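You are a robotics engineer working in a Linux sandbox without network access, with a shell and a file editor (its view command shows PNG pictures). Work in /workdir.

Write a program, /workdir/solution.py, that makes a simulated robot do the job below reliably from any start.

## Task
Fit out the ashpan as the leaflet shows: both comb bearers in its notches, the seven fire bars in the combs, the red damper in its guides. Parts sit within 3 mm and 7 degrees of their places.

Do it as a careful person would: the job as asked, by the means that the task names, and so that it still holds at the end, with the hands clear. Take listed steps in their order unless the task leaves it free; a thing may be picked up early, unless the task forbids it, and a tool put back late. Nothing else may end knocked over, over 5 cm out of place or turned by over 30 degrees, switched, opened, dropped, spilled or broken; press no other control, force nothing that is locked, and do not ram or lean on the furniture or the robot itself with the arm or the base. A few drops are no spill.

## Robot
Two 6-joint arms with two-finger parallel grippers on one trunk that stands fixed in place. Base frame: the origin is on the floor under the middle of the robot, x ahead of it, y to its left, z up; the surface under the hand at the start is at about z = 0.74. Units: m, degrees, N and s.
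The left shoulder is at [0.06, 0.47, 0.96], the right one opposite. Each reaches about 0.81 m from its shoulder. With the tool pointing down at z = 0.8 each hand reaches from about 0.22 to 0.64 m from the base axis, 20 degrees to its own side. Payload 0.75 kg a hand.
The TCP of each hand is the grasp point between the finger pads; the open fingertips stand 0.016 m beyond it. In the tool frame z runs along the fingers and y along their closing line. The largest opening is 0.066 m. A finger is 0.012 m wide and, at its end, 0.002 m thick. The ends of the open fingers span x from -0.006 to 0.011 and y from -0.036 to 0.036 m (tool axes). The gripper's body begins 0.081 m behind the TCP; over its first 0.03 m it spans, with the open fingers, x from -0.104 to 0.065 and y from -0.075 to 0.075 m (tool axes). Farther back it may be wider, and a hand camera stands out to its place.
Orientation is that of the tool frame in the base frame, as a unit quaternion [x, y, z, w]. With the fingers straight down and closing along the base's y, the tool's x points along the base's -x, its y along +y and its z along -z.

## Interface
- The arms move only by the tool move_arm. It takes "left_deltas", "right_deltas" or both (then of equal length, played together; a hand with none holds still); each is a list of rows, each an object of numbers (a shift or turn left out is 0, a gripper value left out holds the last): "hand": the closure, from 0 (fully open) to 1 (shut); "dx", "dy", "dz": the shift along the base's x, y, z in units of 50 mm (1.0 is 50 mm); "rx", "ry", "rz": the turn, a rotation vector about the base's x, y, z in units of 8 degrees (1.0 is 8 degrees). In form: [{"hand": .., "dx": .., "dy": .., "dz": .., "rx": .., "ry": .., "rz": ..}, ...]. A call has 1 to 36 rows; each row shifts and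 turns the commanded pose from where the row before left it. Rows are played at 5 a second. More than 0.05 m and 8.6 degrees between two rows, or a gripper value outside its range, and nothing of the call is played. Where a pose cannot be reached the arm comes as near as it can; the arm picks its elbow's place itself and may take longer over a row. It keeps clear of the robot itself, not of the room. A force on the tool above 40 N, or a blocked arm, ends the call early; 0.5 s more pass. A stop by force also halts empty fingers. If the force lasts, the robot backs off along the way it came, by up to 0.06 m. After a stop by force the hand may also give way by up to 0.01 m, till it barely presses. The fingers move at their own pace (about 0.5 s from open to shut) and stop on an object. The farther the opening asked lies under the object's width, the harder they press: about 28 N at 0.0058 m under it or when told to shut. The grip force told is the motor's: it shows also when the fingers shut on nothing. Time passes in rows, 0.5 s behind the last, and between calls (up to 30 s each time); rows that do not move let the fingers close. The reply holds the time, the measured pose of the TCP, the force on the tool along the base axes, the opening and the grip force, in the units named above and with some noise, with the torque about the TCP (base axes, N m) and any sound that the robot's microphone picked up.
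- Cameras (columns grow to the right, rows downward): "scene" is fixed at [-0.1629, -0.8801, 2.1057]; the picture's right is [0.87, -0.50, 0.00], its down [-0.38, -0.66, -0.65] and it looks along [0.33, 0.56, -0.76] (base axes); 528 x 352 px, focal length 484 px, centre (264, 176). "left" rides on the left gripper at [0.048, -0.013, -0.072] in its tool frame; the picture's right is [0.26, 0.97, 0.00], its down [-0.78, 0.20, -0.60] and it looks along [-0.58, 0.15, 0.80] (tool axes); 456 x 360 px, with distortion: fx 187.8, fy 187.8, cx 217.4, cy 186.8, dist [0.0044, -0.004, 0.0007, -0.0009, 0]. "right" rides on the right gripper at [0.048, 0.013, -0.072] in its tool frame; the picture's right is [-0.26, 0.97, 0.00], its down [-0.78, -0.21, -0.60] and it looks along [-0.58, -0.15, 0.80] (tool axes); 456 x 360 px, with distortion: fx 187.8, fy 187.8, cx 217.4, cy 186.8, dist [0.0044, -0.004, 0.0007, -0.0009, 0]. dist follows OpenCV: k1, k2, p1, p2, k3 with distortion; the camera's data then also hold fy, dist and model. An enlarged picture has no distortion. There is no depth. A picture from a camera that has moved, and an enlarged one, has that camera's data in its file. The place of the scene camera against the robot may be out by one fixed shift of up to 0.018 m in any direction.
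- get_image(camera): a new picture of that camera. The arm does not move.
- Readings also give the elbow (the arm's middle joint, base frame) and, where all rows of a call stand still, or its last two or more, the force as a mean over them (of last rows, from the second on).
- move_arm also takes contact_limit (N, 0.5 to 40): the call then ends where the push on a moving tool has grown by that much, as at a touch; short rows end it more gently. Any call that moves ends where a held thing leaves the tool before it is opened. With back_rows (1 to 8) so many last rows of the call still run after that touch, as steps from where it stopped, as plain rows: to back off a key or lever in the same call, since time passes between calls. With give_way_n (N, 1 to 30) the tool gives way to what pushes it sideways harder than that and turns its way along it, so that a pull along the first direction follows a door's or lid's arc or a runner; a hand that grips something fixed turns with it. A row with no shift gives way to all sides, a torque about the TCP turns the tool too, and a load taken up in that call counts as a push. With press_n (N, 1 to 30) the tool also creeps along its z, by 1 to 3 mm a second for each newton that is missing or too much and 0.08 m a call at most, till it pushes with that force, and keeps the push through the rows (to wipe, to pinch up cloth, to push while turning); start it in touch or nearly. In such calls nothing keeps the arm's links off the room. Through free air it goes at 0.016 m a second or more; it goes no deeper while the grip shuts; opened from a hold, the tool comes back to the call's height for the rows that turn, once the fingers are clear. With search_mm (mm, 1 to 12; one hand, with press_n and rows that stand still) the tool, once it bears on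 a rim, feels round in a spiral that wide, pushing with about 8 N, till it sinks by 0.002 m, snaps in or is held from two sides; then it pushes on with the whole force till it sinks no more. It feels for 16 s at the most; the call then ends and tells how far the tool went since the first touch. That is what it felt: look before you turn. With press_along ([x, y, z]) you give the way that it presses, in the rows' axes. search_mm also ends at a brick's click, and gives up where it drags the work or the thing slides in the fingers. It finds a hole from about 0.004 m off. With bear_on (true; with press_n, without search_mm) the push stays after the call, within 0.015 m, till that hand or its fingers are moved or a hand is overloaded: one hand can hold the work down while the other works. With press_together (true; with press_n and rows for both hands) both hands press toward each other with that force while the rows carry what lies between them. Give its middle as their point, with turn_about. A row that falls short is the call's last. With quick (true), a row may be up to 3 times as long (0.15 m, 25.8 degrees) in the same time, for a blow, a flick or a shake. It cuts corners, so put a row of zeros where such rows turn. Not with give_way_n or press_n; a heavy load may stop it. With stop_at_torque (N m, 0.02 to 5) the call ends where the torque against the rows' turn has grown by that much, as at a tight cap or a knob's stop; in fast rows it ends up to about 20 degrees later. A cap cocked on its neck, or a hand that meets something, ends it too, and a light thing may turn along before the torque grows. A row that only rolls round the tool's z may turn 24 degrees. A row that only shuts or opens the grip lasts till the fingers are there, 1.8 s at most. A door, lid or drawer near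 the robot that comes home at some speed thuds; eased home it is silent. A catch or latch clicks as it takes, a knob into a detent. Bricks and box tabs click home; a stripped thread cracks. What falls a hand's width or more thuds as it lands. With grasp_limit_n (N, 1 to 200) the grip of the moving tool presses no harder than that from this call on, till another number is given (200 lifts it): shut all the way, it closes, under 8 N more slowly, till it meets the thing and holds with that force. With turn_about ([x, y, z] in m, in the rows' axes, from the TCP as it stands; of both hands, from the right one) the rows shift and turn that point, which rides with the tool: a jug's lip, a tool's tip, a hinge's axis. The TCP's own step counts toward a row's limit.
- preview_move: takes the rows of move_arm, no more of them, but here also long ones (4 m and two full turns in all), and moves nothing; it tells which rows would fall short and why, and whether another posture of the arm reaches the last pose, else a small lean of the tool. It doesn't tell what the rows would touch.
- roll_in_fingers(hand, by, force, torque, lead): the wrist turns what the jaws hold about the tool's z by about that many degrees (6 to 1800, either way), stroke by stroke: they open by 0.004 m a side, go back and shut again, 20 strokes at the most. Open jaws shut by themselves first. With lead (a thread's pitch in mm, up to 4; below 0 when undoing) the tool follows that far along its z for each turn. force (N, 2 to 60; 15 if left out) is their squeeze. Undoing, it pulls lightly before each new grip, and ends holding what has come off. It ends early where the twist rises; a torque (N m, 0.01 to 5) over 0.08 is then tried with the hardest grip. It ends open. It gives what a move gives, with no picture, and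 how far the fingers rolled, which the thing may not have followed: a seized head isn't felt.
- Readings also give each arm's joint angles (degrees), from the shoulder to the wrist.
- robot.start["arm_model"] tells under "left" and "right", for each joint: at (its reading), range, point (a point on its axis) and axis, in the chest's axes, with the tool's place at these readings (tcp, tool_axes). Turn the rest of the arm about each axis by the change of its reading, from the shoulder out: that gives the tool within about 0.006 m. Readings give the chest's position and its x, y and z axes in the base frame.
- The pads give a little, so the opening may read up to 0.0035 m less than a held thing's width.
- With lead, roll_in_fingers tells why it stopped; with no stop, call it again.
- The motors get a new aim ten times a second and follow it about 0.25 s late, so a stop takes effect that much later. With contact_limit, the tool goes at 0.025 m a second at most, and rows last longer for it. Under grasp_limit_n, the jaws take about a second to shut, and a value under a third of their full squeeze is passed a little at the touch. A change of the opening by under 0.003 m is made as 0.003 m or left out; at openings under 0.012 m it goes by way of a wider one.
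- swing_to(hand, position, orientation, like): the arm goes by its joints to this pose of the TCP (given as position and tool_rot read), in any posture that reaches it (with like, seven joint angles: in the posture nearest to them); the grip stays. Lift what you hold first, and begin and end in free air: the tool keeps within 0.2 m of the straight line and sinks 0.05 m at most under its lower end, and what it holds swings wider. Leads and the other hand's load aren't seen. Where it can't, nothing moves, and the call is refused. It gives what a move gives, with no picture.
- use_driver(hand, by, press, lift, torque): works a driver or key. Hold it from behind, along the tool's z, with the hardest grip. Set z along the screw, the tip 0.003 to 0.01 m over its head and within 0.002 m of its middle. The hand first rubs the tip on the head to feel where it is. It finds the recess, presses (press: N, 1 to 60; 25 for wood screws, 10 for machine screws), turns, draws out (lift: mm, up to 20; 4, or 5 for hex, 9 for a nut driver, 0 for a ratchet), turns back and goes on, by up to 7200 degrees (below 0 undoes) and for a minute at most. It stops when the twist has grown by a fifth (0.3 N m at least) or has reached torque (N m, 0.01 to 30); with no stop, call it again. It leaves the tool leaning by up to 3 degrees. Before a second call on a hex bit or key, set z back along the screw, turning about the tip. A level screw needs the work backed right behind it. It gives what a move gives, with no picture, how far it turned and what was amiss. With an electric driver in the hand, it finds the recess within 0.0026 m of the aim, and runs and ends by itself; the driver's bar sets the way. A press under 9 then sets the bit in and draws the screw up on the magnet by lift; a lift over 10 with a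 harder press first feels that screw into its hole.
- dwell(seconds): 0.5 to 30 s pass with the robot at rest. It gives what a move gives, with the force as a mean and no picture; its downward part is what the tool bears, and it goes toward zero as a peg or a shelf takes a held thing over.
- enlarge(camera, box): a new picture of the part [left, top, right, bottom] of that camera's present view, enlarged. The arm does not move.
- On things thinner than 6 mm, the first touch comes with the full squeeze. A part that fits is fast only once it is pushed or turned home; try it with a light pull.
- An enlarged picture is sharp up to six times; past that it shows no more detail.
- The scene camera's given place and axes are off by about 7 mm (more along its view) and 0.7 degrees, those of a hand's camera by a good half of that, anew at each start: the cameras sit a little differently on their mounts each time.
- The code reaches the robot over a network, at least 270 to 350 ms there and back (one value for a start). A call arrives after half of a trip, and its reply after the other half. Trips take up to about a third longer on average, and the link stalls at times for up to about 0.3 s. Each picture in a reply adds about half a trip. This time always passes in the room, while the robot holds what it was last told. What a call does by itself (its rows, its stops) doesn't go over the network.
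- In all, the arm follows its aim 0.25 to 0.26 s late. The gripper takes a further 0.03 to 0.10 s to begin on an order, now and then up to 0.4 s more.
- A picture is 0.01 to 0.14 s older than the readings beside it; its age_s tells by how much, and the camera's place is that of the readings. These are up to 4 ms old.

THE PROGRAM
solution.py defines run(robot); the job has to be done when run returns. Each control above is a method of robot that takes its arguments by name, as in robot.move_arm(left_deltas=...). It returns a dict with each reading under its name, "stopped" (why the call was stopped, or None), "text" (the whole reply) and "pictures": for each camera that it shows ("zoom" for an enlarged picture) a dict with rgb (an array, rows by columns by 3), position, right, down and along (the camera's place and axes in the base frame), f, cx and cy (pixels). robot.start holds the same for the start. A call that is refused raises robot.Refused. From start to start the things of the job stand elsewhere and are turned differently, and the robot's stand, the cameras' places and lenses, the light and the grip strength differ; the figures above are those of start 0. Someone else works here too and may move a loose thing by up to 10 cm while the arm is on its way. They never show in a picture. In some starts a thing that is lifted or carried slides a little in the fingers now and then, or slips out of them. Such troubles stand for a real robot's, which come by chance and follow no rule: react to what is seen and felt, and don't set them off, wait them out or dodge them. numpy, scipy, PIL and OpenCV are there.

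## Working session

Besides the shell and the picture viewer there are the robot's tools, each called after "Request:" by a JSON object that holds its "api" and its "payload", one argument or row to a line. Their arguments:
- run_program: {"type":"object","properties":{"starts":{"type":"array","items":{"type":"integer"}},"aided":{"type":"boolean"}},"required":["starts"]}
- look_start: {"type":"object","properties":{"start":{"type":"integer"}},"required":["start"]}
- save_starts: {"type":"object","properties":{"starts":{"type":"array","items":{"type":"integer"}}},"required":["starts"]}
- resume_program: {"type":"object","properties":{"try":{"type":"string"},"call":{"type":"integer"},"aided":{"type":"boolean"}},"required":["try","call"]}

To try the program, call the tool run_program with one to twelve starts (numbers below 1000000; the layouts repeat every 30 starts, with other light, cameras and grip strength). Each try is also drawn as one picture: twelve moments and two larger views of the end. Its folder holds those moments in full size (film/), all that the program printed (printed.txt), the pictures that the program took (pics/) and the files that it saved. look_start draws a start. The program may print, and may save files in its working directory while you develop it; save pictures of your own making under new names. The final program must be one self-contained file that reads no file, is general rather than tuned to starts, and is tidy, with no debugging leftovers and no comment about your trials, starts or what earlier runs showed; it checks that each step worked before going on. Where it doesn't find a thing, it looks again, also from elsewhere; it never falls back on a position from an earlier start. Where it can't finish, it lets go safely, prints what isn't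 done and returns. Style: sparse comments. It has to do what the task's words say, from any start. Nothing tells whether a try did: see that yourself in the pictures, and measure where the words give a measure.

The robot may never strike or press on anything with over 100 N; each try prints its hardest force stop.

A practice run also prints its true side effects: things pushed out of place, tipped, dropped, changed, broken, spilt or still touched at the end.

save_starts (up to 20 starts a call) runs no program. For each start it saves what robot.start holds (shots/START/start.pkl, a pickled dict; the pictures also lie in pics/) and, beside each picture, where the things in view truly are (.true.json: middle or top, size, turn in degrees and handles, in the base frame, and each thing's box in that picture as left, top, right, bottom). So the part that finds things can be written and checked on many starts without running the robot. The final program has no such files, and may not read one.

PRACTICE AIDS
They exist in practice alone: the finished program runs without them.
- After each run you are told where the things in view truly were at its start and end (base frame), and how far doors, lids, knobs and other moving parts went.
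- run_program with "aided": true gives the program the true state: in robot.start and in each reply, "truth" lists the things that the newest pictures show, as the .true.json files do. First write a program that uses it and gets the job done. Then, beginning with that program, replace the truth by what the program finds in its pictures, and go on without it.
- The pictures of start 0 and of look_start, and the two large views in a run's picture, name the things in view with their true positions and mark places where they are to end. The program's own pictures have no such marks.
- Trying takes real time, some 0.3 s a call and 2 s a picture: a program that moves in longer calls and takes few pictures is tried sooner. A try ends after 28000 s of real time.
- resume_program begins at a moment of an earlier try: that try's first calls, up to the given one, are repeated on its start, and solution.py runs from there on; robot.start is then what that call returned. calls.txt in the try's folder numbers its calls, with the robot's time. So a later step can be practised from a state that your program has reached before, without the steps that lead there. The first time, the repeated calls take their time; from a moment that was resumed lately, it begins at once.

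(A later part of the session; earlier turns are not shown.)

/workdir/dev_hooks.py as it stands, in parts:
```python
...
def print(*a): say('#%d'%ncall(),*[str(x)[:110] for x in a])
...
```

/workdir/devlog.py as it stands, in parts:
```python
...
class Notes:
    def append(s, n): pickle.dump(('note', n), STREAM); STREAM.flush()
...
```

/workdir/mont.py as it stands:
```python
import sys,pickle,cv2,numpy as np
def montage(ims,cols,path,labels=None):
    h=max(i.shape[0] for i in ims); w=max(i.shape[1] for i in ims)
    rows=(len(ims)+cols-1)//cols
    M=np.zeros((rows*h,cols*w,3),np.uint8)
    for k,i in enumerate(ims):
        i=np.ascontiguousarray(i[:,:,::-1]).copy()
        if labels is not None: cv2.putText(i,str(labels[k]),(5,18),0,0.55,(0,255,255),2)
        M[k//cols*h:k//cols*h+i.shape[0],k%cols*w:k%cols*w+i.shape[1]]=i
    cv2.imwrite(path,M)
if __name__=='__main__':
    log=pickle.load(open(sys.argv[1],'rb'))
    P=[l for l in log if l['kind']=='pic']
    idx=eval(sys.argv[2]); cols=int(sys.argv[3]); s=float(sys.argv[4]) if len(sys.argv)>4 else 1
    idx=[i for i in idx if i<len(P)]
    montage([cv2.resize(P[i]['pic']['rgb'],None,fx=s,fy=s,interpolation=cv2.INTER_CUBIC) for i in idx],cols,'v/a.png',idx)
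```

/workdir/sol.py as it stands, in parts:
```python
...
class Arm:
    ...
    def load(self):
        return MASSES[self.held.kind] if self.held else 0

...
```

```bash
cd /workdir; cat lib/f_find.py lib/h_scout.py; cat dev_hooks.py devlog.py | head -120
```

```text
# ---------------------------------------------------------------- finding things

# How things rest when level: roll about the long axis in degrees, and height of the lowest point over the table in mm.
RESTS = {'pan': [(0, 0)], 'rack': [(0, 0)], 'bar': [(0, 0), (0, 10), (0, 10), (82, 0), (82, 28), (0, 34)],
         'bearer': [(0, 0), (0, 22), (90, 0), (90, 28)], 'damper': [(0, 8), (0, 8), (90, 0), (90, 8)]}
FIXTURES = 'pan', 'rack'
COARSE, FINE = 2.2, 1.1
TOLL = {'pan': 0, 'rack': 0.2, 'bar': 0.2, 'bearer': 0.08, 'damper': 0.15}
MOST_ROLL = {'pan': 0, 'rack': 0, 'bar': 180, 'bearer': 115, 'damper': 115}


def poses(shifts, turns):
    T = np.tile(np.eye(4), (len(shifts), 1, 1))
    T[:, :3, :3], T[:, :3, 3] = turns, shifts
    return T


class Sketch:
    """A coarse model, quick to try at many poses: points on edges, past their ends, and inside for the colour."""

    def __init__(self, kind):
        shape, self.layer, self.toll = SHAPES[kind], 12 + list(SHAPES).index(kind), TOLL[kind]
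        convex = np.flatnonzero(shape.convex)
        keep = convex[np.argsort(shape.rank[convex])[:240 if kind in FIXTURES else 120]]
        points, steps = shape.points[keep], shape.steps[keep] * len(convex) / len(keep)
        eyes = 10 * unit(np.array(list(itertools.product(range(-4, 5), repeat=3))) + (0.03, 0.02, 0.01))
        visible = np.array([shape.cast(eye, points - eye) > 1 - 4e-5 for eye in eyes])
        level = np.abs(unit(steps))[:, :2 if kind in FIXTURES else 1].max(1) > 0.999
        self.lines = np.c_[points, steps][level]
        ends = level & (np.abs(points[:, 0]) > shape.high[0] - 0.02) & (kind not in FIXTURES)
        inside = RANDOM.uniform(shape.low, shape.high, (3000, 3))
        inside = inside[shape.distance(inside) < 0][:30]
        order = RANDOM.permutation(len(points) + ends.sum() + len(inside))
        past = points[ends] + np.sign(points[ends]) * (0.024, 0, 0)
        self.points = np.vstack([points, past, inside])[order].astype(np.float32)
        self.steps = np.vstack([steps, steps[ends], 0 * inside])[order].astype(np.float32)
        self.sign = np.r_[np.ones(len(points)), np.full(len(past), -1.5), np.ones(len(inside))][order]
        self.inner = order >= len(points) + len(past)
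        self.visible = np.c_[visible, visible[:, ends], np.ones((len(eyes), len(inside)), bool)][:, order]
        corners = np.vstack(shape.pieces)
        self.corners = corners[ConvexHull(corners).vertices]


SKETCHES = {kind: Sketch(kind) for kind in SHAPES}


class Clues:
    """What one picture offers to a search: straight segments, and odds for edges of each direction and for colours."""

    def __init__(self, picture):
        self.picture = picture
        self.begin([])
        gx, gy = (cv2.Sobel(picture.log(), -1, *order) / 8 for order in ((1, 0), (0, 1)))
        distances = [self.distance_to_edges(gx, gy, k * np.pi / 12) for k in range(12)]
        colours = self.colour_odds()
        self.odds = {}
        for blur in (COARSE, FINE):
            odds = np.array([self.edge_odds(d, blur * picture.zoom ** 0.7) for d in distances] + colours)
            self.odds[blur] = (40 * odds[:, ::int(blur), ::int(blur)]).astype(np.int8)
        grey = picture.log().mean(2), picture.log()[..., 0] - picture.log()[..., 1] + 4
        found = [cv2.createLineSegmentDetector().detect(np.clip((g - 3.2) * 100, 0, 255).astype(np.uint8))[0] for g in grey]
        ends = np.vstack([np.zeros((0, 1, 4))] + [f for f in found if f is not None]).reshape(-1, 2, 2) + 0.5
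        self.segments = ends[np.linalg.norm(ends[:, 1] - ends[:, 0], axis=1) > 12]

    @staticmethod
    def distance_to_edges(gx, gy, angle):
        c, s = np.cos(angle), np.sin(angle)
        y, x = np.mgrid[-3:4, -3:4]
        kernel = np.exp(-0.5 * ((c * x + s * y) / 0.4) ** 2 - 0.5 * ((c * y - s * x) / 1.5) ** 2)
        across, along = (np.linalg.norm(cv2.filter2D(g.astype(np.float32), -1, kernel / kernel.sum()), axis=2)
                         for g in (c * gx + s * gy, c * gy - s * gx))
        ridge = across >= cv2.dilate(across, ((np.abs(c * y - s * x) < 0.5) & (np.hypot(x, y) < 1.5)).astype(np.uint8))
        edge = ridge & (across > 0.025) & (across > 3 * along)
        return cv2.distanceTransform((~edge).astype(np.uint8), cv2.DIST_L2, 3)

    def edge_odds(self, distance, blur):
        """How much a pixel speaks for a model edge; in clutter, where anything would match, little."""
        near = np.exp(-0.5 * (distance / blur) ** 2)
        return np.log(0.3 + 0.7 * near / np.maximum(cv2.blur(near, (25 * self.picture.zoom,) * 2), 0.15))

    def colour_odds(self):
        """Colours count against the bare table, which takes out the camera's cast."""
        picture = self.picture
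        tone = cv2.blur(picture.log(), (2, 2)) @ np.array([[1, 1, 1 / 3], [0, -1, 1 / 3], [-1, 0, 1 / 3]])
        spots = apply(invert(self.camera), np.mgrid[0.24:0.6:0.01, -0.21:0.55:0.01, TABLE:TABLE + 0.5].reshape(3, -1).T)
        u, v = picture.project(spots[picture.shows(spots)]).astype(int).T
        if len(u) < 30:
            return [np.zeros(picture.free.shape)] * len(SHAPES)
        woody = tone[v, u] @ (3, -4, 1)
        yellow, red, light = (tone - np.median(tone[v, u][woody >= np.percentile(woody, 80)], 0)).transpose(2, 0, 1)
        fits = {'pan': (yellow < -0.1) & (light < 0), 'rack': (yellow > -0.05) & (light < -0.15),
                'bar': (yellow < -0.05) & (light < 0.05) & (light > -1.5), 'damper': red > 0.1,
                'bearer': ((np.abs(yellow) > 0.04) | (np.abs(light) > 0.25)) & (red < 0.2)}
        return [np.where(fits[kind], 0.1 if kind == 'bearer' else 0.4, -1.5) for kind in SHAPES]

    def begin(self, things):
        """Take the camera's place as it is now believed, and note what the known things cover."""
        picture = self.picture
        self.camera = picture.arm.pose_at(picture.q) @ picture.arm.camera.local
        self.depth = np.where(picture.free, 9, 0).astype(np.float16)
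        self.depth[[0, 1, 2, -3, -2, -1]] = self.depth[:, [0, 1, 2, -3, -2, -1]] = 0
        self.explained = (~picture.free).astype(np.uint8)
        for thing in things:
            self.cover(thing)

    def rays(self, pixels):
        flat = (pixels - self.picture.centre) / self.picture.f
        return np.concatenate([flat, np.ones_like(flat[..., :1])], -1)

    def cover(self, thing):
        T = invert(thing.pose()) @ self.camera
        grid = np.mgrid[1:self.picture.size[0]:2, 1:self.picture.size[1]:2].T
        depth = thing.shape.cast(T[:3, 3], self.rays(grid).reshape(-1, 3) @ T[:3, :3].T).reshape(grid.shape[:2])
        depth = cv2.erode(np.kron(depth, np.ones((2, 2))).astype(np.float32), np.ones((3, 3), np.uint8))
        self.depth = np.minimum(self.depth, depth - 4 * MM).astype(np.float16)
        points = apply(invert(T), Edges(self.picture, invert(T), [(thing.shape, np.eye(4))], []).points)
        for u in self.picture.project(points).astype(int).tolist():
            cv2.circle(self.explained, u, 1 + self.picture.zoom, 1, -1)

    def leads(self):
        """For each segment: the eye, the rays through both ends, and how much of it is not yet explained."""
        t = np.linspace(0.05, 0.95, 10)[:, None, None]
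        u = np.clip((self.segments[:, 0] * t + self.segments[:, 1] * (1 - t)).astype(int), 0, self.picture.size - 1)
        fresh = 1 - self.explained[u[..., 1], u[..., 0]].mean(0)
        rays = self.rays(self.segments) @ self.camera[:3, :3].T
        weight = np.linalg.norm(self.segments[:, 1] - self.segments[:, 0], axis=1) * fresh * (fresh > 0.3)
        return np.c_[np.tile(self.camera[:3, 3], (len(rays), 1)), rays.reshape(-1, 6), weight]

    def score(self, sketch, T, blur, count=None):
        """The evidence for each pose, over the pixels of edge that the model shows there."""
        out, picture, inner = np.zeros(len(T)), self.picture, sketch.inner[:count]
        V = (invert(self.camera) @ T).astype(np.float32)
        near = (V[:, 2, 3] < 0.55) & (np.abs(V[:, :2, 3]) < V[:, 2:3, 3] * 1.25 + 0.1).all(1)
        R, shift = V[near, :3, :3], V[near, :3, 3:]
        P, D = R @ sketch.points[:count].T + shift, R @ sketch.steps[:count].T
        z = np.maximum(P[:, 2], 0.01)
        x, y = P[:, 0] / z, P[:, 1] / z
        dx, dy = D[:, 0] - x * D[:, 2], D[:, 1] - y * D[:, 2]
        u = np.clip(x * picture.f + picture.centre[0], 0, picture.size[0] - 1).astype(int)
        v = np.clip(y * picture.f + picture.centre[1], 0, picture.size[1] - 1).astype(int)
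        eye = -R.transpose(0, 2, 1) @ P
        eye = np.rint(4 * eye / np.abs(eye).max(1, keepdims=True) + 4).astype(int)
        shown = sketch.visible[eye[:, 0] * 81 + eye[:, 1] * 9 + eye[:, 2], np.arange(len(inner))] & (self.depth[v, u] > z)
        length = (np.hypot(dx, dy) + 8 * MM * inner) / np.maximum(z, 0.15) * picture.f * shown * (z > 0.03)
        layer = np.where(inner, sketch.layer, np.rint(np.arctan2(dx, -dy) / np.pi * 12).astype(int) % 12)
        gain = self.odds[blur][layer, v // int(blur), u // int(blur)] * sketch.sign[:count] / 40
        gain = np.where(((self.explained[v, u] > 0) & ~inner) | (sketch.sign[:count] < 0), np.minimum(gain, 0), gain)
        out[near] = (length * (gain - sketch.toll * (sketch.sign[:count] > 0))).sum(1)
        return out


class Finder:
    """Looks for things of a kind anywhere on the table, in several pictures at once."""

    def __init__(self, pictures, known):
        for picture in pictures:
            picture.clues = picture.clues or Clues(picture)
            picture.clues.begin(known)
        self.clues = [picture.clues for picture in pictures]

    def add(self, thing):
        for clues in self.clues:
            clues.cover(thing)

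    def evidence(self, kind, T, blur=FINE, count=None):
        return sum(clues.score(SKETCHES[kind], T, blur, count) for clues in self.clues)

    def guesses(self, kind, n, askew):
        """Poses that lay a long edge of the model along a segment; askew, the thing may lie anyhow."""
        sketch, leads = SKETCHES[kind], np.vstack([clues.leads() for clues in self.clues])
        leads = leads[(leads[:, [5, 8]] < -0.2).all(1) & (leads[:, 9] > 0)]
        if not len(leads):
            return np.zeros((0, 4, 4))
        lead, line = RANDOM.choice(leads, n, p=leads[:, 9] / leads[:, 9].sum()), RANDOM.choice(sketch.lines, n)
        odd = RANDOM.random((3, n)) < np.array([[0.2 + 0.7 * askew], [0.6 * askew], [0.5 * askew]]) * (kind not in FIXTURES)
        roll, level = RANDOM.choice(RESTS[kind], n).T
        level = np.where(odd[0], RANDOM.uniform(0, 65, n), level) * MM
        roll = np.where(odd[1], RANDOM.uniform(0, MOST_ROLL[kind], n), roll) * DEG * RANDOM.choice((-1, 1), n)
        rest = Rotation.from_euler('zx', np.c_[np.arctan2(line[:, 4], line[:, 3]) + RANDOM.choice((0, np.pi), n), roll])
        corners, point = rest.as_matrix() @ sketch.corners.T, rest.apply(line[:, :3])
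        low, high = corners.min(2), corners.max(2)
        height = TABLE + level + point[:, 2] - low[:, 2]
        a, b = (lead[:, :3] + ray * ((h - lead[:, 2]) / ray[:, 2])[:, None]
                for ray, h in ((lead[:, 3:6], height), (lead[:, 6:9], height + odd[2] * RANDOM.normal(0, 0.02, n))))
        slack, way = high[:, 0] - low[:, 0] - np.linalg.norm(b - a, axis=1), unit(b - a)
        point[:, 0] = low[:, 0] + slack * np.clip(RANDOM.uniform(-0.6, 1.6, n), 0, 1)
        turn = Rotation.from_euler('yz', np.c_[-np.arcsin(way[:, 2]), np.arctan2(way[:, 1], way[:, 0])])
        T = poses(a - turn.apply(point), (turn * rest).as_matrix())
        return T[(slack > -0.02) & self.on_table(kind, T)]

    @staticmethod
    def on_table(kind, T):
        lowest = (T[:, 2, :3] @ SKETCHES[kind].corners.T).min(1) + T[:, 2, 3] - TABLE
        return (T[:, 0, 3] > 0.15) & (T[:, 0, 3] < 0.8) & (np.abs(T[:, 1, 3]) < 0.7) & (lowest > -0.004) & (lowest < 0.075)

    def candidates(self, kind, askew, extra=()):
        """The best poses, far enough apart, each improved by random steps; best first."""
        T = self.guesses(kind, 20000, askew)
        T = T[np.argsort(-self.evidence(kind, T, COARSE, 40))[:1200]]
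        T = T[np.argsort(-self.evidence(kind, T, COARSE))]
        picked = list(extra)
        for U in T:
            if len(picked) < 24 + len(extra) and all(np.linalg.norm((U - V)[:3, 3]) > 0.008 or
                                                     np.abs(np.abs(U) - np.abs(V)).max() > 0.3 for V in picked):
                picked.append(U)
        T, fixture = np.array(picked).reshape(-1, 4, 4), kind in FIXTURES
        sigma = np.r_[spread((3, 3, 3 * (askew or not fixture)), np.array([1.5 if fixture else 8, 1.5, 1.5]) * askew), 1.5 * DEG]
        for blur in 6 * [COARSE] + 4 * [FINE] if len(T) else ():
            steps = RANDOM.normal(size=(24 * len(T), 7)) * sigma * (RANDOM.random((24 * len(T), 7)) < 0.5) * blur / 2.5
            steps[::24] = 0
            old, wobble = np.repeat(T, 24, 0), Rotation.from_rotvec(steps[:, 3:6]).as_matrix()
            tries = poses(old[:, :3, 3] + steps[:, :3], Rotation.from_euler('z', steps[:, 6:]).as_matrix() @ old[:, :3, :3] @ wobble)
            merit = self.evidence(kind, tries, blur) - 1e4 * ~(fixture | self.on_table(kind, tries))
            T = tries[merit.reshape(-1, 24).argmax(1) + 24 * np.arange(len(T))]
        return T[np.argsort(-self.evidence(kind, T))]


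# ---------------------------------------------------------------- taking stock

HOME = np.array([10, -5, 105, 0, 75, 0]) * DEG
HALF_TURN = pose(turn=(0, 0, np.pi))
# Views of the left part of the table, mirrored for the narrower right part: spot (x, y), distance, yaw and lean.
SURVEY = [(0.27, 0.33, 0.27, 90, 15), (0.44, 0.39, 0.3, 100, 15), (0.44, 0.2, 0.28, 100, 15), (0.44, 0.02, 0.33, 95, 20),
          (0.34, 0.1, 0.3, -10, 0), (0.54, 0.1, 0.33, -10, -25), (0.55, 0.33, 0.28, 0, -15), (0.26, 0.35, 0.3, -10, 20),
          (0.44, 0.26, 0.28, -85, 0), (0.44, 0.04, 0.31, -85, -15)]


def upright(T, z):
    return pose((T[0, 3], T[1, 3], z), (0, 0, np.arctan2(T[1, 0], T[0, 0])))


def same_place(A, B, distance):
    return np.linalg.norm((A - B)[:3, 3]) < distance and abs(A[:3, 0] @ B[:3, 0]) > 0.98 and A[:3, 2] @ B[:3, 2] > 0.95


class Scout:
    """Looks round with the hand cameras, and keeps the list of things true."""

    def __init__(self, rig):
        self.rig = rig
        rig.things = [Thing(rig.belief, kind) for kind in ['pan'] + 2 * ['rack'] + 2 * ['bearer'] + 7 * ['bar'] + ['damper']]
        self.pan = rig.things[0]
        self.seats = leaflet_order(self.pan)

    def look(self, arm, spot=None):
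        """A picture, enlarged round the spot if there is one; everything known that it shows is measured."""
        picture = self.rig.snap(arm, spot)
        self.rig.study(picture, self.rig.known())
        return picture

    def park(self, arm):
        if np.abs(arm.joints.q - HOME * arm.mirror).max() > 5 * DEG:
            self.rig.go(arm, HOME * arm.mirror)

    def visit(self, arm, postures):
< truncated lines 258-284 >
...es of a spot from several sides."""
        views = [(spot, distance, yaw, lean) for yaw, lean in ((-75, -25), (-15, -20), (80, 20))]
        return [picture for arm in self.rig.arms for picture in self.tour(arm, views)]

    def watch(self, arm, T, shape):
        """Bring the idle arm's camera to where it sees the side of a part at the pose T; None where it can't."""
        rig, points, options = self.rig, apply(T, shape.cloud[::4]), []
        blockers = [(s, invert(B)) for s, B in rig.other(arm).solids() + [self.pan.solid()]]
        for yaw, lean, distance in itertools.product(range(-120, 121, 20), (-45, -30, -15), (0.25, 0.32)):
            q = viewpoint(arm, points.mean(0), distance, yaw * DEG, lean * DEG)
            if arm.allows(q, 2 * DEG):
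                eye = (arm.pose_at(q) @ arm.camera.local)[:3, 3]
                hidden = np.any([s.cast(apply(B, eye), (points - eye) @ B[:3, :3].T) < 1 for s, B in blockers], 0).mean()
                sight = unit(points.mean(0) - eye)
                options.append(((sight @ T[:3, 0]) ** 2 + 2 * (sight[2] + 0.6) ** 2 + 1.5 * hidden + 2 * distance, q))
        return arm if self.visit(arm, [q for _, q in sorted(options, key=lambda option: option[0])[:40]]) else None

    def sightings(self, pictures):
        """What looks like the pan in single pictures: (merit, picture, pose)."""
        out = []
        for picture in pictures[::2]:
            finder = Finder([picture], [])
            found = finder.candidates('pan', askew=True)[:4]
            out += [(merit, picture, T) for merit, T in zip(finder.evidence('pan', found), found) if merit > 250]
        return sorted(out, key=lambda sighting: -sighting[0])

    def calibrate(self, pictures):
        """Find the pan as the place on which most pictures agree, and set both arms right by it."""
        def agreeing(T):
            return list({p: (merit, p, U) for merit, p, U in sightings[::-1] if same_place(T, U, 0.045)}.values())[::-1]

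        sightings = self.sightings(pictures)
        votes = max((agreeing(T) for _, _, T in sightings), key=lambda group: sum(s[0] for s in group), default=[])
        if len(votes) < 2:
            raise Setback('the ashpan is not in sight')
        first = max(votes, key=lambda s: s[0])[2]
        close = self.circle(np.mean([T[:3, 3] for _, _, T in votes], 0) + (0, 0, 0.03), 0.28)
        sightings += self.sightings(close)
        sightings.sort(key=lambda sighting: -sighting[0])
        votes = sorted(agreeing(first), key=lambda s: -s[0])
        if any(sum(p.arm is arm for _, p, _ in votes) < 2 for arm in self.rig.arms):
            raise Setback('the ashpan was not seen well enough')
        self.pan.reset(None, upright(first, TABLE), spread((40, 40, 0.3), (0.1, 0.1, 8)))
        self.pan.known = True
        for _, picture, T in votes:
            T = T if T[:3, 0] @ first[:3, 0] > 0 else T @ HALF_TURN
            self.rig.study(picture, [self.pan], invert(picture.clues.camera) @ T)
        ways = np.array([self.pan.pose(), self.pan.pose() @ HALF_TURN])
        way = ways[Finder(pictures + close, []).evidence('pan', ways).argmax()]
        self.pan.reset(None, upright(way, TABLE), spread((4, 4, 0.3), (0.1, 0.1, 2)))
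        for picture in close + pictures:
            self.rig.study(picture, [self.pan])
        self.rig.note_room(self.pan)
        return pictures + close

    def missing(self, kind=None):
        return [thing for thing in self.rig.things if not thing.known and kind in (None, thing.kind)]

    def likely(self, kind):
        """Poses worth trying: where a thing was last, a part in a seat or a rack's slot, a rack under a part."""
        def in_slots(part):
            return [pose((0, y * MM, IN_RACK[part] * MM)) for y in RACK_SLOTS]

        last = [thing.pose() for thing in self.missing(kind) if thing.pose()[2, 3] > 0.5]
        if kind == 'rack':
            return last + [upright(t.pose() @ invert(T), TABLE) for t in self.rig.known() if t.kind in ('bar', 'bearer')
                           and abs(t.pose()[2, 3] - TABLE - IN_RACK[t.kind] * MM) < 5 * MM for T in in_slots(t.kind)]
        return (last + [self.pan.pose() @ seat.locals[0] for seat in self.seats if seat.kind == kind]
                + [t.pose() @ T for t in self.rig.known() if t.kind == 'rack' and kind != 'pan' for T in in_slots(kind)])

    def in_pan(self, part):
        return (np.abs(apply(invert(self.pan.pose()), part.middle())) < (0.085, 0.1, 0.1)).all()

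    def adopt(self, finder, kinds, least, refuted):
        """Give the best places that the finder offers to the missing things of these kinds."""
        options = [(kind, askew, finder.candidates(kind, askew, () if askew else self.likely(kind)))
                   for kind in kinds if self.missing(kind) for askew in ((False,) if kind in FIXTURES else (False, True))]
        options += [(kind, askew, found @ HALF_TURN) for kind, askew, found in options if kind == 'pan']
        new = []
        while True:
            offers = [(merit * (0.8 if askew else 1), kind, askew, T) for kind, askew, found in options if self.missing(kind)
                      for merit, T in zip(finder.evidence(kind, found), found) if merit > least]
            for merit, kind, askew, T in sorted(offers, key=lambda offer: -offer[0]):
                around = [t.solid() for t in self.rig.known() if kind not in FIXTURES or t.kind in FIXTURES]
                if (clearance([(SHAPES[kind], T)], around, 0) > -2.5 * MM
                        and not any(kind == k and same_place(T, U, 0.012) for k, U in refuted)):
                    break
            else:
                return new
            thing = self.missing(kind)[0]
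            thing.reset(None, T, spread((2, 2, 0.3), (0.1, 0.1, 1)) if kind in FIXTURES else spread(2, (5 if askew else 2, 1, 1)))
            thing.known = True
            finder.add(thing)
            new.append(thing)

    def search(self, pictures, steps):
        """Find the missing things, the plainest first."""
        refuted = []
        for least in steps:
            if self.missing():
                finder = Finder(pictures, [t for t in self.rig.known() if not self.rig.holder(t)])
                new = [thing for kinds in (['pan'], ['bar', 'bearer', 'damper'], ['rack'])
                       for thing in self.adopt(finder, kinds, least, refuted)]
                for picture in pictures:
                    self.rig.study(picture, new)
                self.review(pictures, new)
                for thing in new:
                    if not thing.known:
                        refuted.append((thing.kind, thing.pose()))
                        continue
                    self.rig.note_room(thing)
                    if thing.kind not in FIXTURES and self.in_pan(thing):
                        thing.attach(self.pan)
        for picture in pictures:
            picture.clues = None

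    def review(self, pictures, things):
        """Give up the places that these pictures speak against."""
        for thing in things:
            if not self.rig.holder(thing) and support(pictures, thing, 200) < ENOUGH[thing.kind] - 0.03:
                thing.known = False


def support(pictures, thing, least):
    """How well the pictures bear out a thing; not a number where they show too few of its edge points."""
    values, counts = np.array([p.support.get(thing, (0, 0)) for p in pictures] + [(0, 0)]).T
    return values @ counts / counts.sum() if counts.sum() >= least else np.nan

import builtins, time, resource
Job.MOST_SETBACKS=8
VERB=open('verbose.txt','w')
def say(*a):
    builtins.print(*a); builtins.print('!!',*a,file=VERB,flush=True)
def note(*a,**k): builtins.print(*a,file=VERB,flush=True)
STATE={'job':None}
def ncall(): return len(STATE['job'].rig.robot.log)-1
def print(*a): say('#%d'%ncall(),*[str(x)[:110] for x in a])
def draw(pic,rig,scale=1.3):
    im=cv2.resize((pic.rgb*np.where(pic.free,1,.75)[:,:,None]).astype(np.uint8),None,fx=scale,fy=scale,interpolation=cv2.INTER_CUBIC)
    now,pic.arm.joints.q=pic.arm.joints.q,pic.q
    for t in rig.things:
        if t.known:
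            e=rig.edges(pic,t); col=(0,255,0) if pic.support.get(t,(0,))[0]>=ENOUGH[t.kind] else (255,0,255)
            for u in pic.project(apply(invert(pic.arm.camera.pose())@t.pose(),e.points))*scale: im[int(u[1]),int(u[0])]=col
    pic.arm.joints.q=now
    return im
def name_of(t): return t.kind[:3]+str(STATE['job'].rig.things.index(t))
def hook(cls,name,after,before=None):
    f=getattr(cls,name)
    def g(self,*a,**k):
        if before: before(self,*a,**k)
        out=f(self,*a,**k)
        if after: after(self,out,*a,**k)
        return out
    setattr(cls,name,g)
hook(Job,'__init__',lambda j,o,r: STATE.update(job=j))
def keep(pic,rig):
    NOTES.append(('look',pic.n,cv2.imencode('.jpg',draw(pic,rig)[:,:,::-1],[1,90])[1].tobytes(),[(t.kind,t.pose(),t.known) for t in rig.things]))
hook(Rig,'snap',lambda r,pic,*a: setattr(pic,'n',ncall()))
def held_note(tag):
    for h in STATE['job'].rig.arms:
        if h.held:
            g=h.grip.tilted(0)
            note('      held %s'%tag,step_between(np.eye(4),invert(g.pinch)@g.local@h.held.local@g.pinch)/spread(1,1),'doubt',h.held.doubt(h.tool)/spread(1,1))
def after_look(sc,pic,arm,*a,**k):
    if sc.rig.known(): keep(pic,sc.rig)
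    note('  #%d look'%pic.n,arm.side[0]+'z'*(pic.zoom-1),' '.join('%s:%.2f'%(name_of(t),s[0]) for t,s in pic.support.items()))
hook(Scout,'look',after_look)
def rpy(T): return Rotation.from_matrix(T[:3,:3]).as_euler('xyz',degrees=True).round()
def after_adopt(sc,new,finder,kinds,least,*a):
    for t in new: note('  adopt',least,name_of(t),(t.middle()/MM).round(),rpy(t.pose()))
hook(Scout,'adopt',after_adopt)
def after_search(sc,o,pics,*a):
    note('  searched; missing',[t.kind for t in sc.missing()],'cpu %.0f'%time.process_time(),'mem',resource.getrusage(0).ru_maxrss//1000)
    for p in pics[1:24:2]: keep(p,sc.rig)
hook(Scout,'search',after_search)
def before_review(sc,pics,things):
    note('  review',' '.join('%s:%.2f'%(name_of(t),support(pics,t,200)) for t in things))
hook(Scout,'review',None,before_review)
def after_reach(rig,o,arm,goal,*a,**k):
    r=rig.robot.log[-1][2]; note('  #%d reach'%ncall(),arm.side[0],'z %.1f'%((goal[2,3]-TABLE)/MM),'miss',step_between(goal,arm.tool.pose())[:3]/MM,'F',np.array(r[arm.side+'_contact_force']),'gap %.1f'%(arm.gap/MM))
hook(Rig,'reach',after_reach)
def after_gap(rig,out,arm,gap):
    r=rig.robot.log[-1][2]; note('  #%d gap'%ncall(),arm.side[0],'%.1f -> %.1f'%(gap/MM,arm.gap/MM),r[arm.side+'_grasp_force'],'t',r['time'])
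hook(Rig,'set_gap',after_gap)
def gname(g):
    k,face,o,l,y=g.recipe; t=np.degrees(np.arcsin((invert(g.tilted(0).pinch)@g.pinch)[2,1]))
    return 'r%.0f%s o%.0f l%.0f'%(g.roll/DEG,"'"*face.cost,o,l)+(' t%.0f'%t if abs(t)>1 else '')
hook(Handler,'take',None,lambda h,arm,part,grip,gap: note('TAKE #%d'%ncall(),name_of(part),arm.side,gname(grip),'gap %.0f'%(gap/MM),(part.middle()/MM).round(),rpy(part.pose())))
def seat_err(p,seat): return min((step_between(np.eye(4),invert(seat.pan.pose()@l@pose(p.shape.middle))@p.pose()@pose(p.shape.middle))/spread(1,1) for l in seat.locals),key=lambda v:np.abs(v[3:]).sum())
def before_put(h,arm,seat,local): STATE['put']=arm.held,seat; note('PUT #%d'%ncall(),seat.name,arm.side)
def after_put(h,out,arm,seat,local):
    p=STATE.pop('put')[0]; note('  SEATED',seat.name,seat_err(p,seat),'doubt',p.doubt(seat.pan)/spread(1,1))
hook(Handler,'put',after_put,before_put)
def after_load(h,o,arm,*a):
    held_note('')
    if 'put' in STATE: note('      to seat',seat_err(*STATE['put']))
hook(Handler,'check_load',after_load)
hook(Handler,'find_swing',lambda h,o,arm,pics: note('      swing found',[round(p.support.get(arm.held,(0,))[0],2) for p in pics]))
for nm in ('pass_on','set_down','lay_down','back_off'):
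    hook(Handler,nm,None,lambda h,arm,*a,nm=nm: (nm!='back_off' or STATE['job'].spot is not None) and (STATE.pop('put',None),note(nm.upper(),'#%d'%ncall(),arm.side)))
hook(Scout,'watch',lambda sc,o,arm,T,shape: note('  watch',o and (unit(apply(T,shape.middle)-arm.camera.pose()[:3,3])@T[:3,:3],round(np.linalg.norm(apply(T,shape.middle)-arm.camera.pose()[:3,3]),2))))
def after_finish(job,o):
    for seat in job.scout.seats:
        e=[seat_err(p,seat) for p in job.rig.known() if p.kind==seat.kind]
        if e: note('FINAL',seat.name,min(e,key=lambda v:np.abs(v[:3]).sum()))
    note('cpu %.0f'%time.process_time(),'mem',resource.getrusage(0).ru_maxrss//1000)
hook(Job,'finish',after_finish)
hook(Handler,'pull_pan',lambda h,o,arm,grip,goal: note('  pulled; off goal',step_between(goal,h.pan.pose())/spread(1,1)),
     lambda h,arm,grip,goal: say('PULL #%d'%ncall(),arm.side,gname(grip),(step_between(h.pan.pose(),goal)/spread(1,1))[[0,1,5]]))
hook(Handler,'drag',None,lambda h,arm,part,touch,shift: say('DRAG #%d'%ncall(),name_of(part),arm.side,(part.middle()/MM).round(),rpy(part.pose()),'at',(apply(touch,TIP)/MM).round(),'by',(shift/MM).round()))
hook(Job,'take_stock',lambda j,o: note('  stock',' '.join('%s %s %s'%(name_of(t),(t.middle()/MM).round(),rpy(t.pose())) for t in j.rig.known() if j.spot is not None and not j.seated(t) and np.linalg.norm((t.middle()-j.spot)[:2])<.1)))
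import os,re
START=int((re.findall(r'start(\d+)',os.getcwd()) or [-1])[-1]); note('cwd',os.getcwd())
if 100<=START<400:
    Job.MOST_SETBACKS=12
    DICE=np.random.default_rng(START); DROPPED=[]
    def sabotage(h,o,arm,part,grip,gap):
        if part not in DROPPED and len(DROPPED)<5 and part.middle()[2]<TABLE+.12 and DICE.random()<{'bar':.5,'bearer':.7,'damper':1}[part.kind] and (part.kind!='bar' or len(DROPPED)<4):
            DROPPED.append(part); T=arm.tool.pose()
            off=np.r_[DICE.normal(size=2)*(4,3.5)*MM,-DICE.uniform(0,.015)]; turn=DICE.normal(size=3)*(4,5,1.5)*DEG
            say('DROP #%d'%ncall(),name_of(part),(off/MM).round(),(turn/DEG).round())
            h.rig.reach(arm,pose(T[:3,3]+off,turn)@pose(-T[:3,3])@T)
            h.rig.play(arm,[{'hand':1-(arm.gap+.008)/WIDEST},{},{},{},{'hand':1},{},{}])
    hook(Handler,'take',sabotage)


import pickle, time, traceback, os
np.set_printoptions(precision=2, suppress=True, linewidth=200)
STREAM = open('stream.pkl', 'wb')
class Notes:
    def append(s, n): pickle.dump(('note', n), STREAM); STREAM.flush()
NOTES = Notes()
class Spy:
    def __init__(s, robot):
        s.r, s.start, s.Refused, s.log = robot, robot.start, robot.Refused, []
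        s.keep(('start', {}, robot.start))
    def keep(s, e):
        pickle.dump(('log', e), STREAM); STREAM.flush()
        s.log.append((e[0], None, {k: v for k, v in e[2].items() if k not in ('pictures', 'text')} if isinstance(e[2], dict) else e[2]))
    def __getattr__(s, name):
        def call(**k):
            try: out = getattr(s.r, name)(**k)
            except s.r.Refused as e:
                s.keep((name, k, ('refused', str(e)))); print('REFUSED', name, e); raise
            keep = dict(out)
            if out.get('pictures'):
```

```bash
cd /workdir; ls runs | tail -20; d=$(ls -d runs/025* | head -1); echo $d; ls $d; ls $d/* | head -40
```

```text
023_start66
023_start67
023_start69
023_start70
024_start72
024_start73
024_start76
024_start77
024_start79
024_start80
024_start85
024_start91
025_start421
025_start82
025_start83
025_start84
025_start86
025_start87
025_start88
025_start89
runs/025_start421
calls.txt
film
film.png
log.pkl
pics
printed.txt
solution.py
verbose.txt
runs/025_start421/calls.txt
runs/025_start421/film.png
runs/025_start421/log.pkl
runs/025_start421/printed.txt
runs/025_start421/solution.py
runs/025_start421/verbose.txt

runs/025_start421/film:
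00_0s.png
01_26s.png
02_54s.png
03_83s.png
04_122s.png
05_187s.png
06_240s.png
07_298s.png
08_376s.png
09_469s.png
10_582s.png
11_686s.png

runs/025_start421/pics:
000_left.json
000_left.png
000_right.json
000_right.png
000_scene.json
000_scene.png
006_right.json
006_right.png
007_zoom.json
007_zoom.png
010_right.json
010_right.png
011_zoom.json
011_zoom.png
014_right.json
014_right.png
015_zoom.json
015_zoom.png
```

```bash
cd /workdir; for r in runs/02[3-5]_*; do echo $r; grep FINAL $r/verbose.txt | grep -E 'bar|damper|bearer' | awk '{$1=""; print}' | tr -d '[]' | python3 -c "
import sys,numpy as np
L=[l.split() for l in sys.stdin]
for kind in ('comb','fire','damper'):
    v=np.array([[float(x) for x in l[-6:]] for l in L if l[0]==kind])
    if len(v): print('  ',kind,np.abs(v).max(0))
"; done 2>&1 | paste - - - - | cut -c1-220
```

```text
runs/023_start61	   comb [0.61 0.65 0.72 0.42 0.03 0.11]	   fire [ 1.54 21.63  0.15  0.92  0.08  0.22]	   damper [246.01  44.4    4.22   2.73   2.99  84.96]
runs/023_start62	   comb [1.2  0.68 0.64 1.42 0.18 0.09]	   fire [1.27 2.06 0.68 2.66 0.21 0.24]	   damper [0.92 0.03 0.02 0.21 0.76 0.67]
runs/023_start64	   comb [0.93 0.47 1.07 0.36 0.12 0.11]	   fire [0.64 2.71 0.68 4.35 0.12 0.15]	   damper [0.29 1.11 0.76 2.84 1.01 1.22]
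runs/023_start65	   comb [0.98 0.34 0.75 0.7  0.13 0.19]	   fire [0.52 1.64 0.52 5.47 0.36 0.18]	   damper [0.37 0.76 0.23 0.08 0.27 0.01]
runs/023_start66	   comb [0.17 0.35 1.11 1.6  0.1  0.21]	   fire [1.04 1.54 0.67 3.94 0.11 0.15]	   damper [1.01 0.   0.8  0.25 0.56 0.2 ]
runs/023_start67	   comb [1.01 0.48 0.68 0.4  0.04 0.13]	   fire [0.99 1.98 0.46 3.5  0.11 0.28]	   damper [0.35 0.09 0.04 0.51 0.06 0.  ]
runs/023_start69	   comb [0.8  0.66 0.55 1.26 0.16 0.24]	   fire [1.49 1.15 0.18 0.67 0.21 0.29]	   damper [0.8  0.37 0.67 0.33 0.27 0.09]
runs/023_start70	   comb [0.51 0.52 0.86 0.52 0.08 0.13]	   fire [1.51 0.94 0.65 7.68 0.17 0.28]	   damper [0.52 0.62 0.19 0.06 0.28 0.2 ]
runs/024_start72	   comb [0.86 0.16 1.11 1.4  0.14 0.26]	   fire [0.44 1.13 0.73 1.28 0.12 0.7 ]	   damper [1.17 0.62 1.05 0.4  0.33 0.09]
runs/024_start73	   comb [1.78 0.35 1.09 0.24 0.46 0.24]	   fire [1.39 1.44 0.21 8.35 0.18 0.2 ]	   damper [0.6  1.77 1.86 0.66 0.31 0.42]
runs/024_start76	   comb [0.8  0.19 0.91 0.85 0.09 0.24]	   fire [0.97 0.82 0.75 2.79 0.15 0.61]	   damper [0.61 0.59 0.42 0.19 0.28 0.26]
runs/024_start77	   comb [1.08 0.17 0.46 1.37 0.05 0.13]	   fire [0.87 1.77 0.33 3.89 0.14 0.32]	   damper [0.41 0.3  0.49 0.3  1.03 0.44]
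runs/024_start79	   comb [1.07 0.69 1.1  1.32 0.09 0.09]	   fire [1.35 1.77 0.65 1.05 0.08 0.11]	   damper [0.17 0.19 1.02 0.1  0.   0.08]
runs/024_start80	   comb [0.94 0.28 0.89 1.02 0.15 0.05]	   fire [1.11 0.95 0.85 0.87 0.09 0.68]	   damper [1.1  0.22 1.07 1.06 0.82 0.58]
runs/024_start85	   comb [0.77 0.28 0.75 1.25 0.02 0.23]	   fire [1.15 1.28 0.48 0.76 0.12 0.12]	   damper [0.51 0.19 0.55 0.08 0.72 0.54]
runs/024_start91	   comb [0.69 0.3  0.82 0.36 0.06 0.2 ]	   fire [ 0.95 22.17  0.17  0.96  0.13  0.17]	   damper [245.35  44.22   4.01   2.73   3.6   84.81]
runs/025_start421	   comb [0.65 0.47 1.04 1.86 0.09 0.24]	   fire [1.12 1.25 0.59 2.58 0.21 0.27]	   damper [0.21 0.05 0.87 0.13 1.23 1.19]
runs/025_start82	   comb [1.19 1.16 0.88 4.04 0.18 0.11]	   fire [0.85 2.43 0.59 6.69 0.23 0.19]	   damper [0.97 0.26 0.59 0.12 1.01 0.13]
runs/025_start83	   comb [0.93 0.27 1.03 1.4  0.24 0.1 ]	   fire [0.62 1.79 0.76 1.35 0.09 0.36]	   damper [0.44 0.35 1.4  0.48 0.37 0.65]
runs/025_start84	   comb [1.1  0.5  0.63 0.79 0.11 0.17]	   fire [1.03 1.33 0.47 4.46 0.1  0.24]	   damper [0.66 0.55 0.18 0.08 0.02 0.16]
runs/025_start86	   comb [0.91 0.31 0.83 1.52 0.15 0.41]	   fire [0.66 2.12 0.64 6.28 0.13 0.77]	   damper [0.04 0.15 0.02 0.43 1.58 1.01]
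runs/025_start87	   comb [1.01 0.94 0.49 1.56 0.03 0.06]	   fire [1.53 1.55 0.23 0.51 0.16 0.13]	   damper [0.78 0.04 0.27 0.07 0.11 0.3 ]
runs/025_start88	   comb [1.03 0.38 1.17 1.59 0.1  0.13]	   fire [0.97 2.69 0.85 5.64 0.1  0.26]	   damper [1.31 0.49 0.86 0.05 1.1  0.81]
runs/025_start89	   comb [1.03 0.06 0.58 1.35 0.24 0.19]	   fire [0.55 1.71 0.42 0.91 0.12 0.3 ]	   damper [0.95 0.64 0.02 0.16 0.74 0.03]
```

```bash
cd /workdir; cat runs/025_start82/printed.txt | head -30; grep -E 'SEATED|FINAL' runs/025_start82/verbose.txt; ls shots | head -40; ls shots/0; cat shots/0/*.true.json 2>/dev/null | head -60
```

```text
#385 Looking again: comb bearer 1 is not in its place
#426 All parts are in their places.
  SEATED comb bearer 1 [ 0.6  -0.25  0.78 -2.26  0.07 -0.17] doubt [0.14 0.15 0.17 0.38 0.13 0.11]
  SEATED comb bearer 2 [-0.05 -0.41  0.43 -2.31 -0.07 -0.14] doubt [0.15 0.16 0.18 0.32 0.14 0.11]
  SEATED fire bar 1 [-0.17 -0.14  0.14 -1.23  0.19 -0.1 ] doubt [0.2  0.17 0.21 0.32 0.2  0.16]
  SEATED fire bar 2 [ 0.25 -0.46 -0.02 -1.35  0.11 -0.09] doubt [0.18 0.16 0.19 0.32 0.17 0.13]
  SEATED fire bar 3 [-0.46 -0.18 -0.12 -1.18  0.17 -0.31] doubt [0.22 0.17 0.23 0.32 0.18 0.14]
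  SEATED fire bar 4 [ 1.02 -0.17  0.05 -1.24  0.11 -0.25] doubt [0.18 0.16 0.19 0.32 0.17 0.14]
  SEATED fire bar 5 [-0.38  0.14 -0.07  1.17 -0.2  -0.34] doubt [0.18 0.16 0.19 0.32 0.17 0.13]
  SEATED fire bar 6 [ 0.78  0.14  0.18  0.36  0.05 -0.09] doubt [0.21 0.16 0.2  0.83 0.19 0.15]
  SEATED fire bar 7 [-0.28  0.68  0.07  0.37 -0.04  0.11] doubt [0.21 0.17 0.22 0.84 0.19 0.15]
  SEATED damper [-0.26  0.21 -0.31 -0.45 -0.54  0.37] doubt [0.28 0.17 0.26 0.16 0.22 0.16]
FINAL comb bearer 1 [-1.13 -1.16  0.88 -4.04  0.18 -0.11]
FINAL comb bearer 2 [ 1.19 -0.23  0.65 -1.58 -0.07 -0.08]
FINAL fire bar 1 [-0.26 -1.71  0.45 -0.39  0.14 -0.03]
FINAL fire bar 2 [ 0.3  -2.43  0.59 -6.69  0.14  0.19]
FINAL fire bar 3 [-0.47 -1.78  0.44 -0.58  0.23 -0.07]
FINAL fire bar 4 [-0.85 -1.62  0.43 -0.41  0.17 -0.1 ]
FINAL fire bar 5 [ 0.22  1.59  0.27 -0.18 -0.11  0.  ]
FINAL fire bar 6 [-0.31 -1.16  0.26 -0.32  0.12 -0.17]
FINAL fire bar 7 [-0.07  1.39  0.11  0.03 -0.19  0.17]
FINAL damper [ 0.97  0.26  0.59 -0.12 -1.01 -0.13]
0
1
10
11
12
13
14
15
16
17
18
19
2
20
21
22
23
24
25
26
27
28
29
3
4
5
6
7
8
9
pics
start.pkl
```

```bash
cd /workdir; for r in runs/023_start70 runs/024_start73 runs/025_start82 runs/025_start86 runs/025_start88 runs/023_start65; do echo $r; grep -E 'FINAL fire' $r/verbose.txt | awk '{print}' | python3 -c "
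import sys
for l in sys.stdin:
    v=[float(x) for x in l.split('[')[1].replace(']','').split()]
    if abs(v[3])>3: print('  ',l.strip())
"; done; tail -32 runs/024_start73/verbose.txt | cut -c1-200; cat ov.py
```

```text
runs/023_start70
   FINAL fire bar 5 [ 0.63 -0.89  0.57 -7.68  0.17  0.17]
runs/024_start73
   FINAL fire bar 1 [ 1.39 -1.3   0.16 -8.35 -0.18 -0.13]
   FINAL fire bar 7 [-0.49 -1.44 -0.15 -8.11  0.18  0.06]
runs/025_start82
   FINAL fire bar 2 [ 0.3  -2.43  0.59 -6.69  0.14  0.19]
runs/025_start86
   FINAL fire bar 2 [-0.24 -2.12  0.64 -6.28  0.1  -0.73]
runs/025_start88
   FINAL fire bar 2 [ 0.3   2.69  0.85  5.64 -0.08 -0.08]
runs/023_start65
   FINAL fire bar 4 [ 0.32  0.26  0.3  -5.47  0.36  0.1 ]
   FINAL fire bar 7 [-0.31  0.23 -0.21 -3.04  0.04 -0.14]
  #350 look lz pan0:0.67 bea4:0.63 bar5:0.81 bar7:0.88 bar8:0.81 bar6:0.87 bar9:0.95 bar10:0.94 bar11:0.88 rac2:0.77 dam12:0.68
  #351 look r pan0:0.79 bea4:0.62 bar5:0.87 bar7:0.69 bar8:0.78 bea3:0.64 bar6:0.83 bar9:0.92 bar10:0.82 bar11:0.90 rac2:0.67 rac1:0.51 dam12:0.71
  SEATED damper [-1.18  0.49 -0.21 -0.02 -0.05 -0.16] doubt [0.22 0.19 0.29 0.24 0.3  0.18]
  #353 gap l 66.0 -> 66.0 0.1 t 594.6
  #355 look l pan0:0.51 rac2:0.68 bea4:0.46 bar5:0.94 bar7:0.84 bar8:0.94 bea3:0.69 bar6:0.95 bar9:0.92 bar10:0.92 bar11:0.91 dam12:0.69
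  #356 look lz pan0:0.89 rac2:0.88 bea3:0.71 bar11:0.88 bea4:0.40 bar6:0.95 bar8:0.86 bar9:0.96 bar10:0.92 bar7:0.86 dam12:0.69 bar5:0.84
  #358 look l pan0:0.74 rac2:0.62 rac1:0.57 bea3:0.38 bar11:0.60 bar10:0.94 bea4:0.38 dam12:0.74 bar6:0.91 bar9:0.92 bar8:0.94 bar7:0.77 bar5:0.98
  #359 look lz pan0:0.84 bea3:0.59 bar8:0.88 bar6:0.86 bar11:0.50 bar10:0.89 bar9:0.93 bar5:0.88 bar7:0.91 dam12:0.74 bea4:0.47
  #361 look l pan0:0.59 rac1:0.74 bea3:0.55 bar8:0.85 bar6:0.96 bar10:0.95 bar7:0.74 bar9:0.95 bar11:0.97 bea4:0.60 bar5:0.91
  #362 look lz pan0:0.92 bea3:0.70 bar8:0.92 bar6:0.96 bar10:0.98 bar7:0.92 bar9:0.98 bar11:0.94 bea4:0.52 bar5:0.87
  #364 gap r 66.0 -> 66.0 0.1 t 612.5
  #366 look r pan0:0.84 rac1:0.66 bea3:0.51 bar8:0.93 bar6:0.88 bar7:0.85 bar10:0.87 bar9:0.94 bar11:0.71 bar5:0.97 bea4:0.26 dam12:0.71
  #367 look rz pan0:0.80 rac1:0.79 bea3:0.65 bar8:0.94 bar6:0.95 bar7:0.93 bar10:0.94 bar9:0.92 bar11:0.72 bar5:0.94 dam12:0.44 bea4:0.45
  #369 look r pan0:0.74 rac2:0.63 rac1:0.58 bea3:0.28 bar8:0.90 bar6:0.92 bar10:0.93 bar9:0.90 bar7:0.90 bar11:0.86 bea4:0.43 bar5:0.96 dam12:0.54
  #370 look rz pan0:0.84 rac1:0.62 bea3:0.56 bar8:0.92 bar6:0.93 bar10:0.95 bar9:0.93 bar7:0.84 bar11:0.66 bea4:0.49 bar5:0.83 dam12:0.72
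  #372 look r pan0:0.53 rac2:0.69 bea3:0.56 bar8:0.95 bar6:0.98 bar7:0.81 bar10:0.98 bar9:1.00 bar11:0.94 bea4:0.72 bar5:0.71 dam12:0.27
  #373 look rz pan0:0.86 bea3:0.73 bar8:0.95 bar6:0.99 bar7:0.77 bar10:0.99 bar9:0.99 bar11:0.96 bea4:0.77 bar5:0.69 dam12:0.53
  review bea3:0.61 bea4:0.51 bar5:0.85 bar6:0.93 bar7:0.85 bar8:0.92 bar9:0.94 bar10:0.93 bar11:0.80 dam12:0.60
BACK_OFF #373 left
BACK_OFF #373 right
!! #374 All parts are in their places.
FINAL comb bearer 1 [ 1.78 -0.35  1.09  0.24  0.46  0.22]
FINAL comb bearer 2 [-0.81  0.16  0.43  0.19  0.01 -0.24]
FINAL fire bar 1 [ 1.39 -1.3   0.16 -8.35 -0.18 -0.13]
FINAL fire bar 2 [-0.71 -1.24  0.21  0.27  0.05  0.01]
FINAL fire bar 3 [-0.62  1.24  0.12 -0.59  0.02  0.05]
FINAL fire bar 4 [-0.21 -1.41  0.08  0.11 -0.07  0.05]
FINAL fire bar 5 [ 0.27  1.25 -0.04 -1.17 -0.03 -0.  ]
FINAL fire bar 6 [ 0.31  1.07 -0.08 -1.14 -0.02  0.2 ]
FINAL fire bar 7 [-0.49 -1.44 -0.15 -8.11  0.18  0.06]
FINAL damper [-0.6   1.77 -1.86 -0.66 -0.31 -0.42]
cpu 101 mem 472
import sys,pickle,cv2,glob,numpy as np
from mont import montage
log,N=pickle.load(open(glob.glob(f'runs/{sys.argv[1]}/log.pkl')[0],'rb'))
L={n[1]:n for n in N if n[0]=='look'}; want=eval(sys.argv[2])
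L=[L[k] for k in want if k in L][:12]
montage([cv2.imdecode(np.frombuffer(n[2],np.uint8),1)[:,:,::-1] for n in L],3 if len(L)<=9 else 4,'v/a.png',[n[1] for n in L])
```

```bash
cd /workdir; python3 - <<'E'
import pickle,cv2,numpy as np
log,N=pickle.load(open('runs/024_start73/log.pkl','rb'))
from mont import montage
import glob
ims=[]
for k in (356,359,362,367,370,373):
    f=glob.glob(f'runs/024_start73/pics/{k:03d}_zoom.png')
    print(k,f)
    if f: ims.append(cv2.resize(cv2.imread(f[0])[:,:,::-1],None,fx=1.4,fy=1.4,interpolation=cv2.INTER_CUBIC))
montage(ims,3,'v/a.png',list(range(len(ims))))
E
```

```text
356 []
359 []
362 []
367 []
370 []
373 []Traceback (most recent call last):
  File "<stdin>", line 10, in <module>
  File "/workdir/mont.py", line 3, in montage
    h=max(i.shape[0] for i in ims); w=max(i.shape[1] for i in ims)
ValueError: max() iterable argument is empty
```

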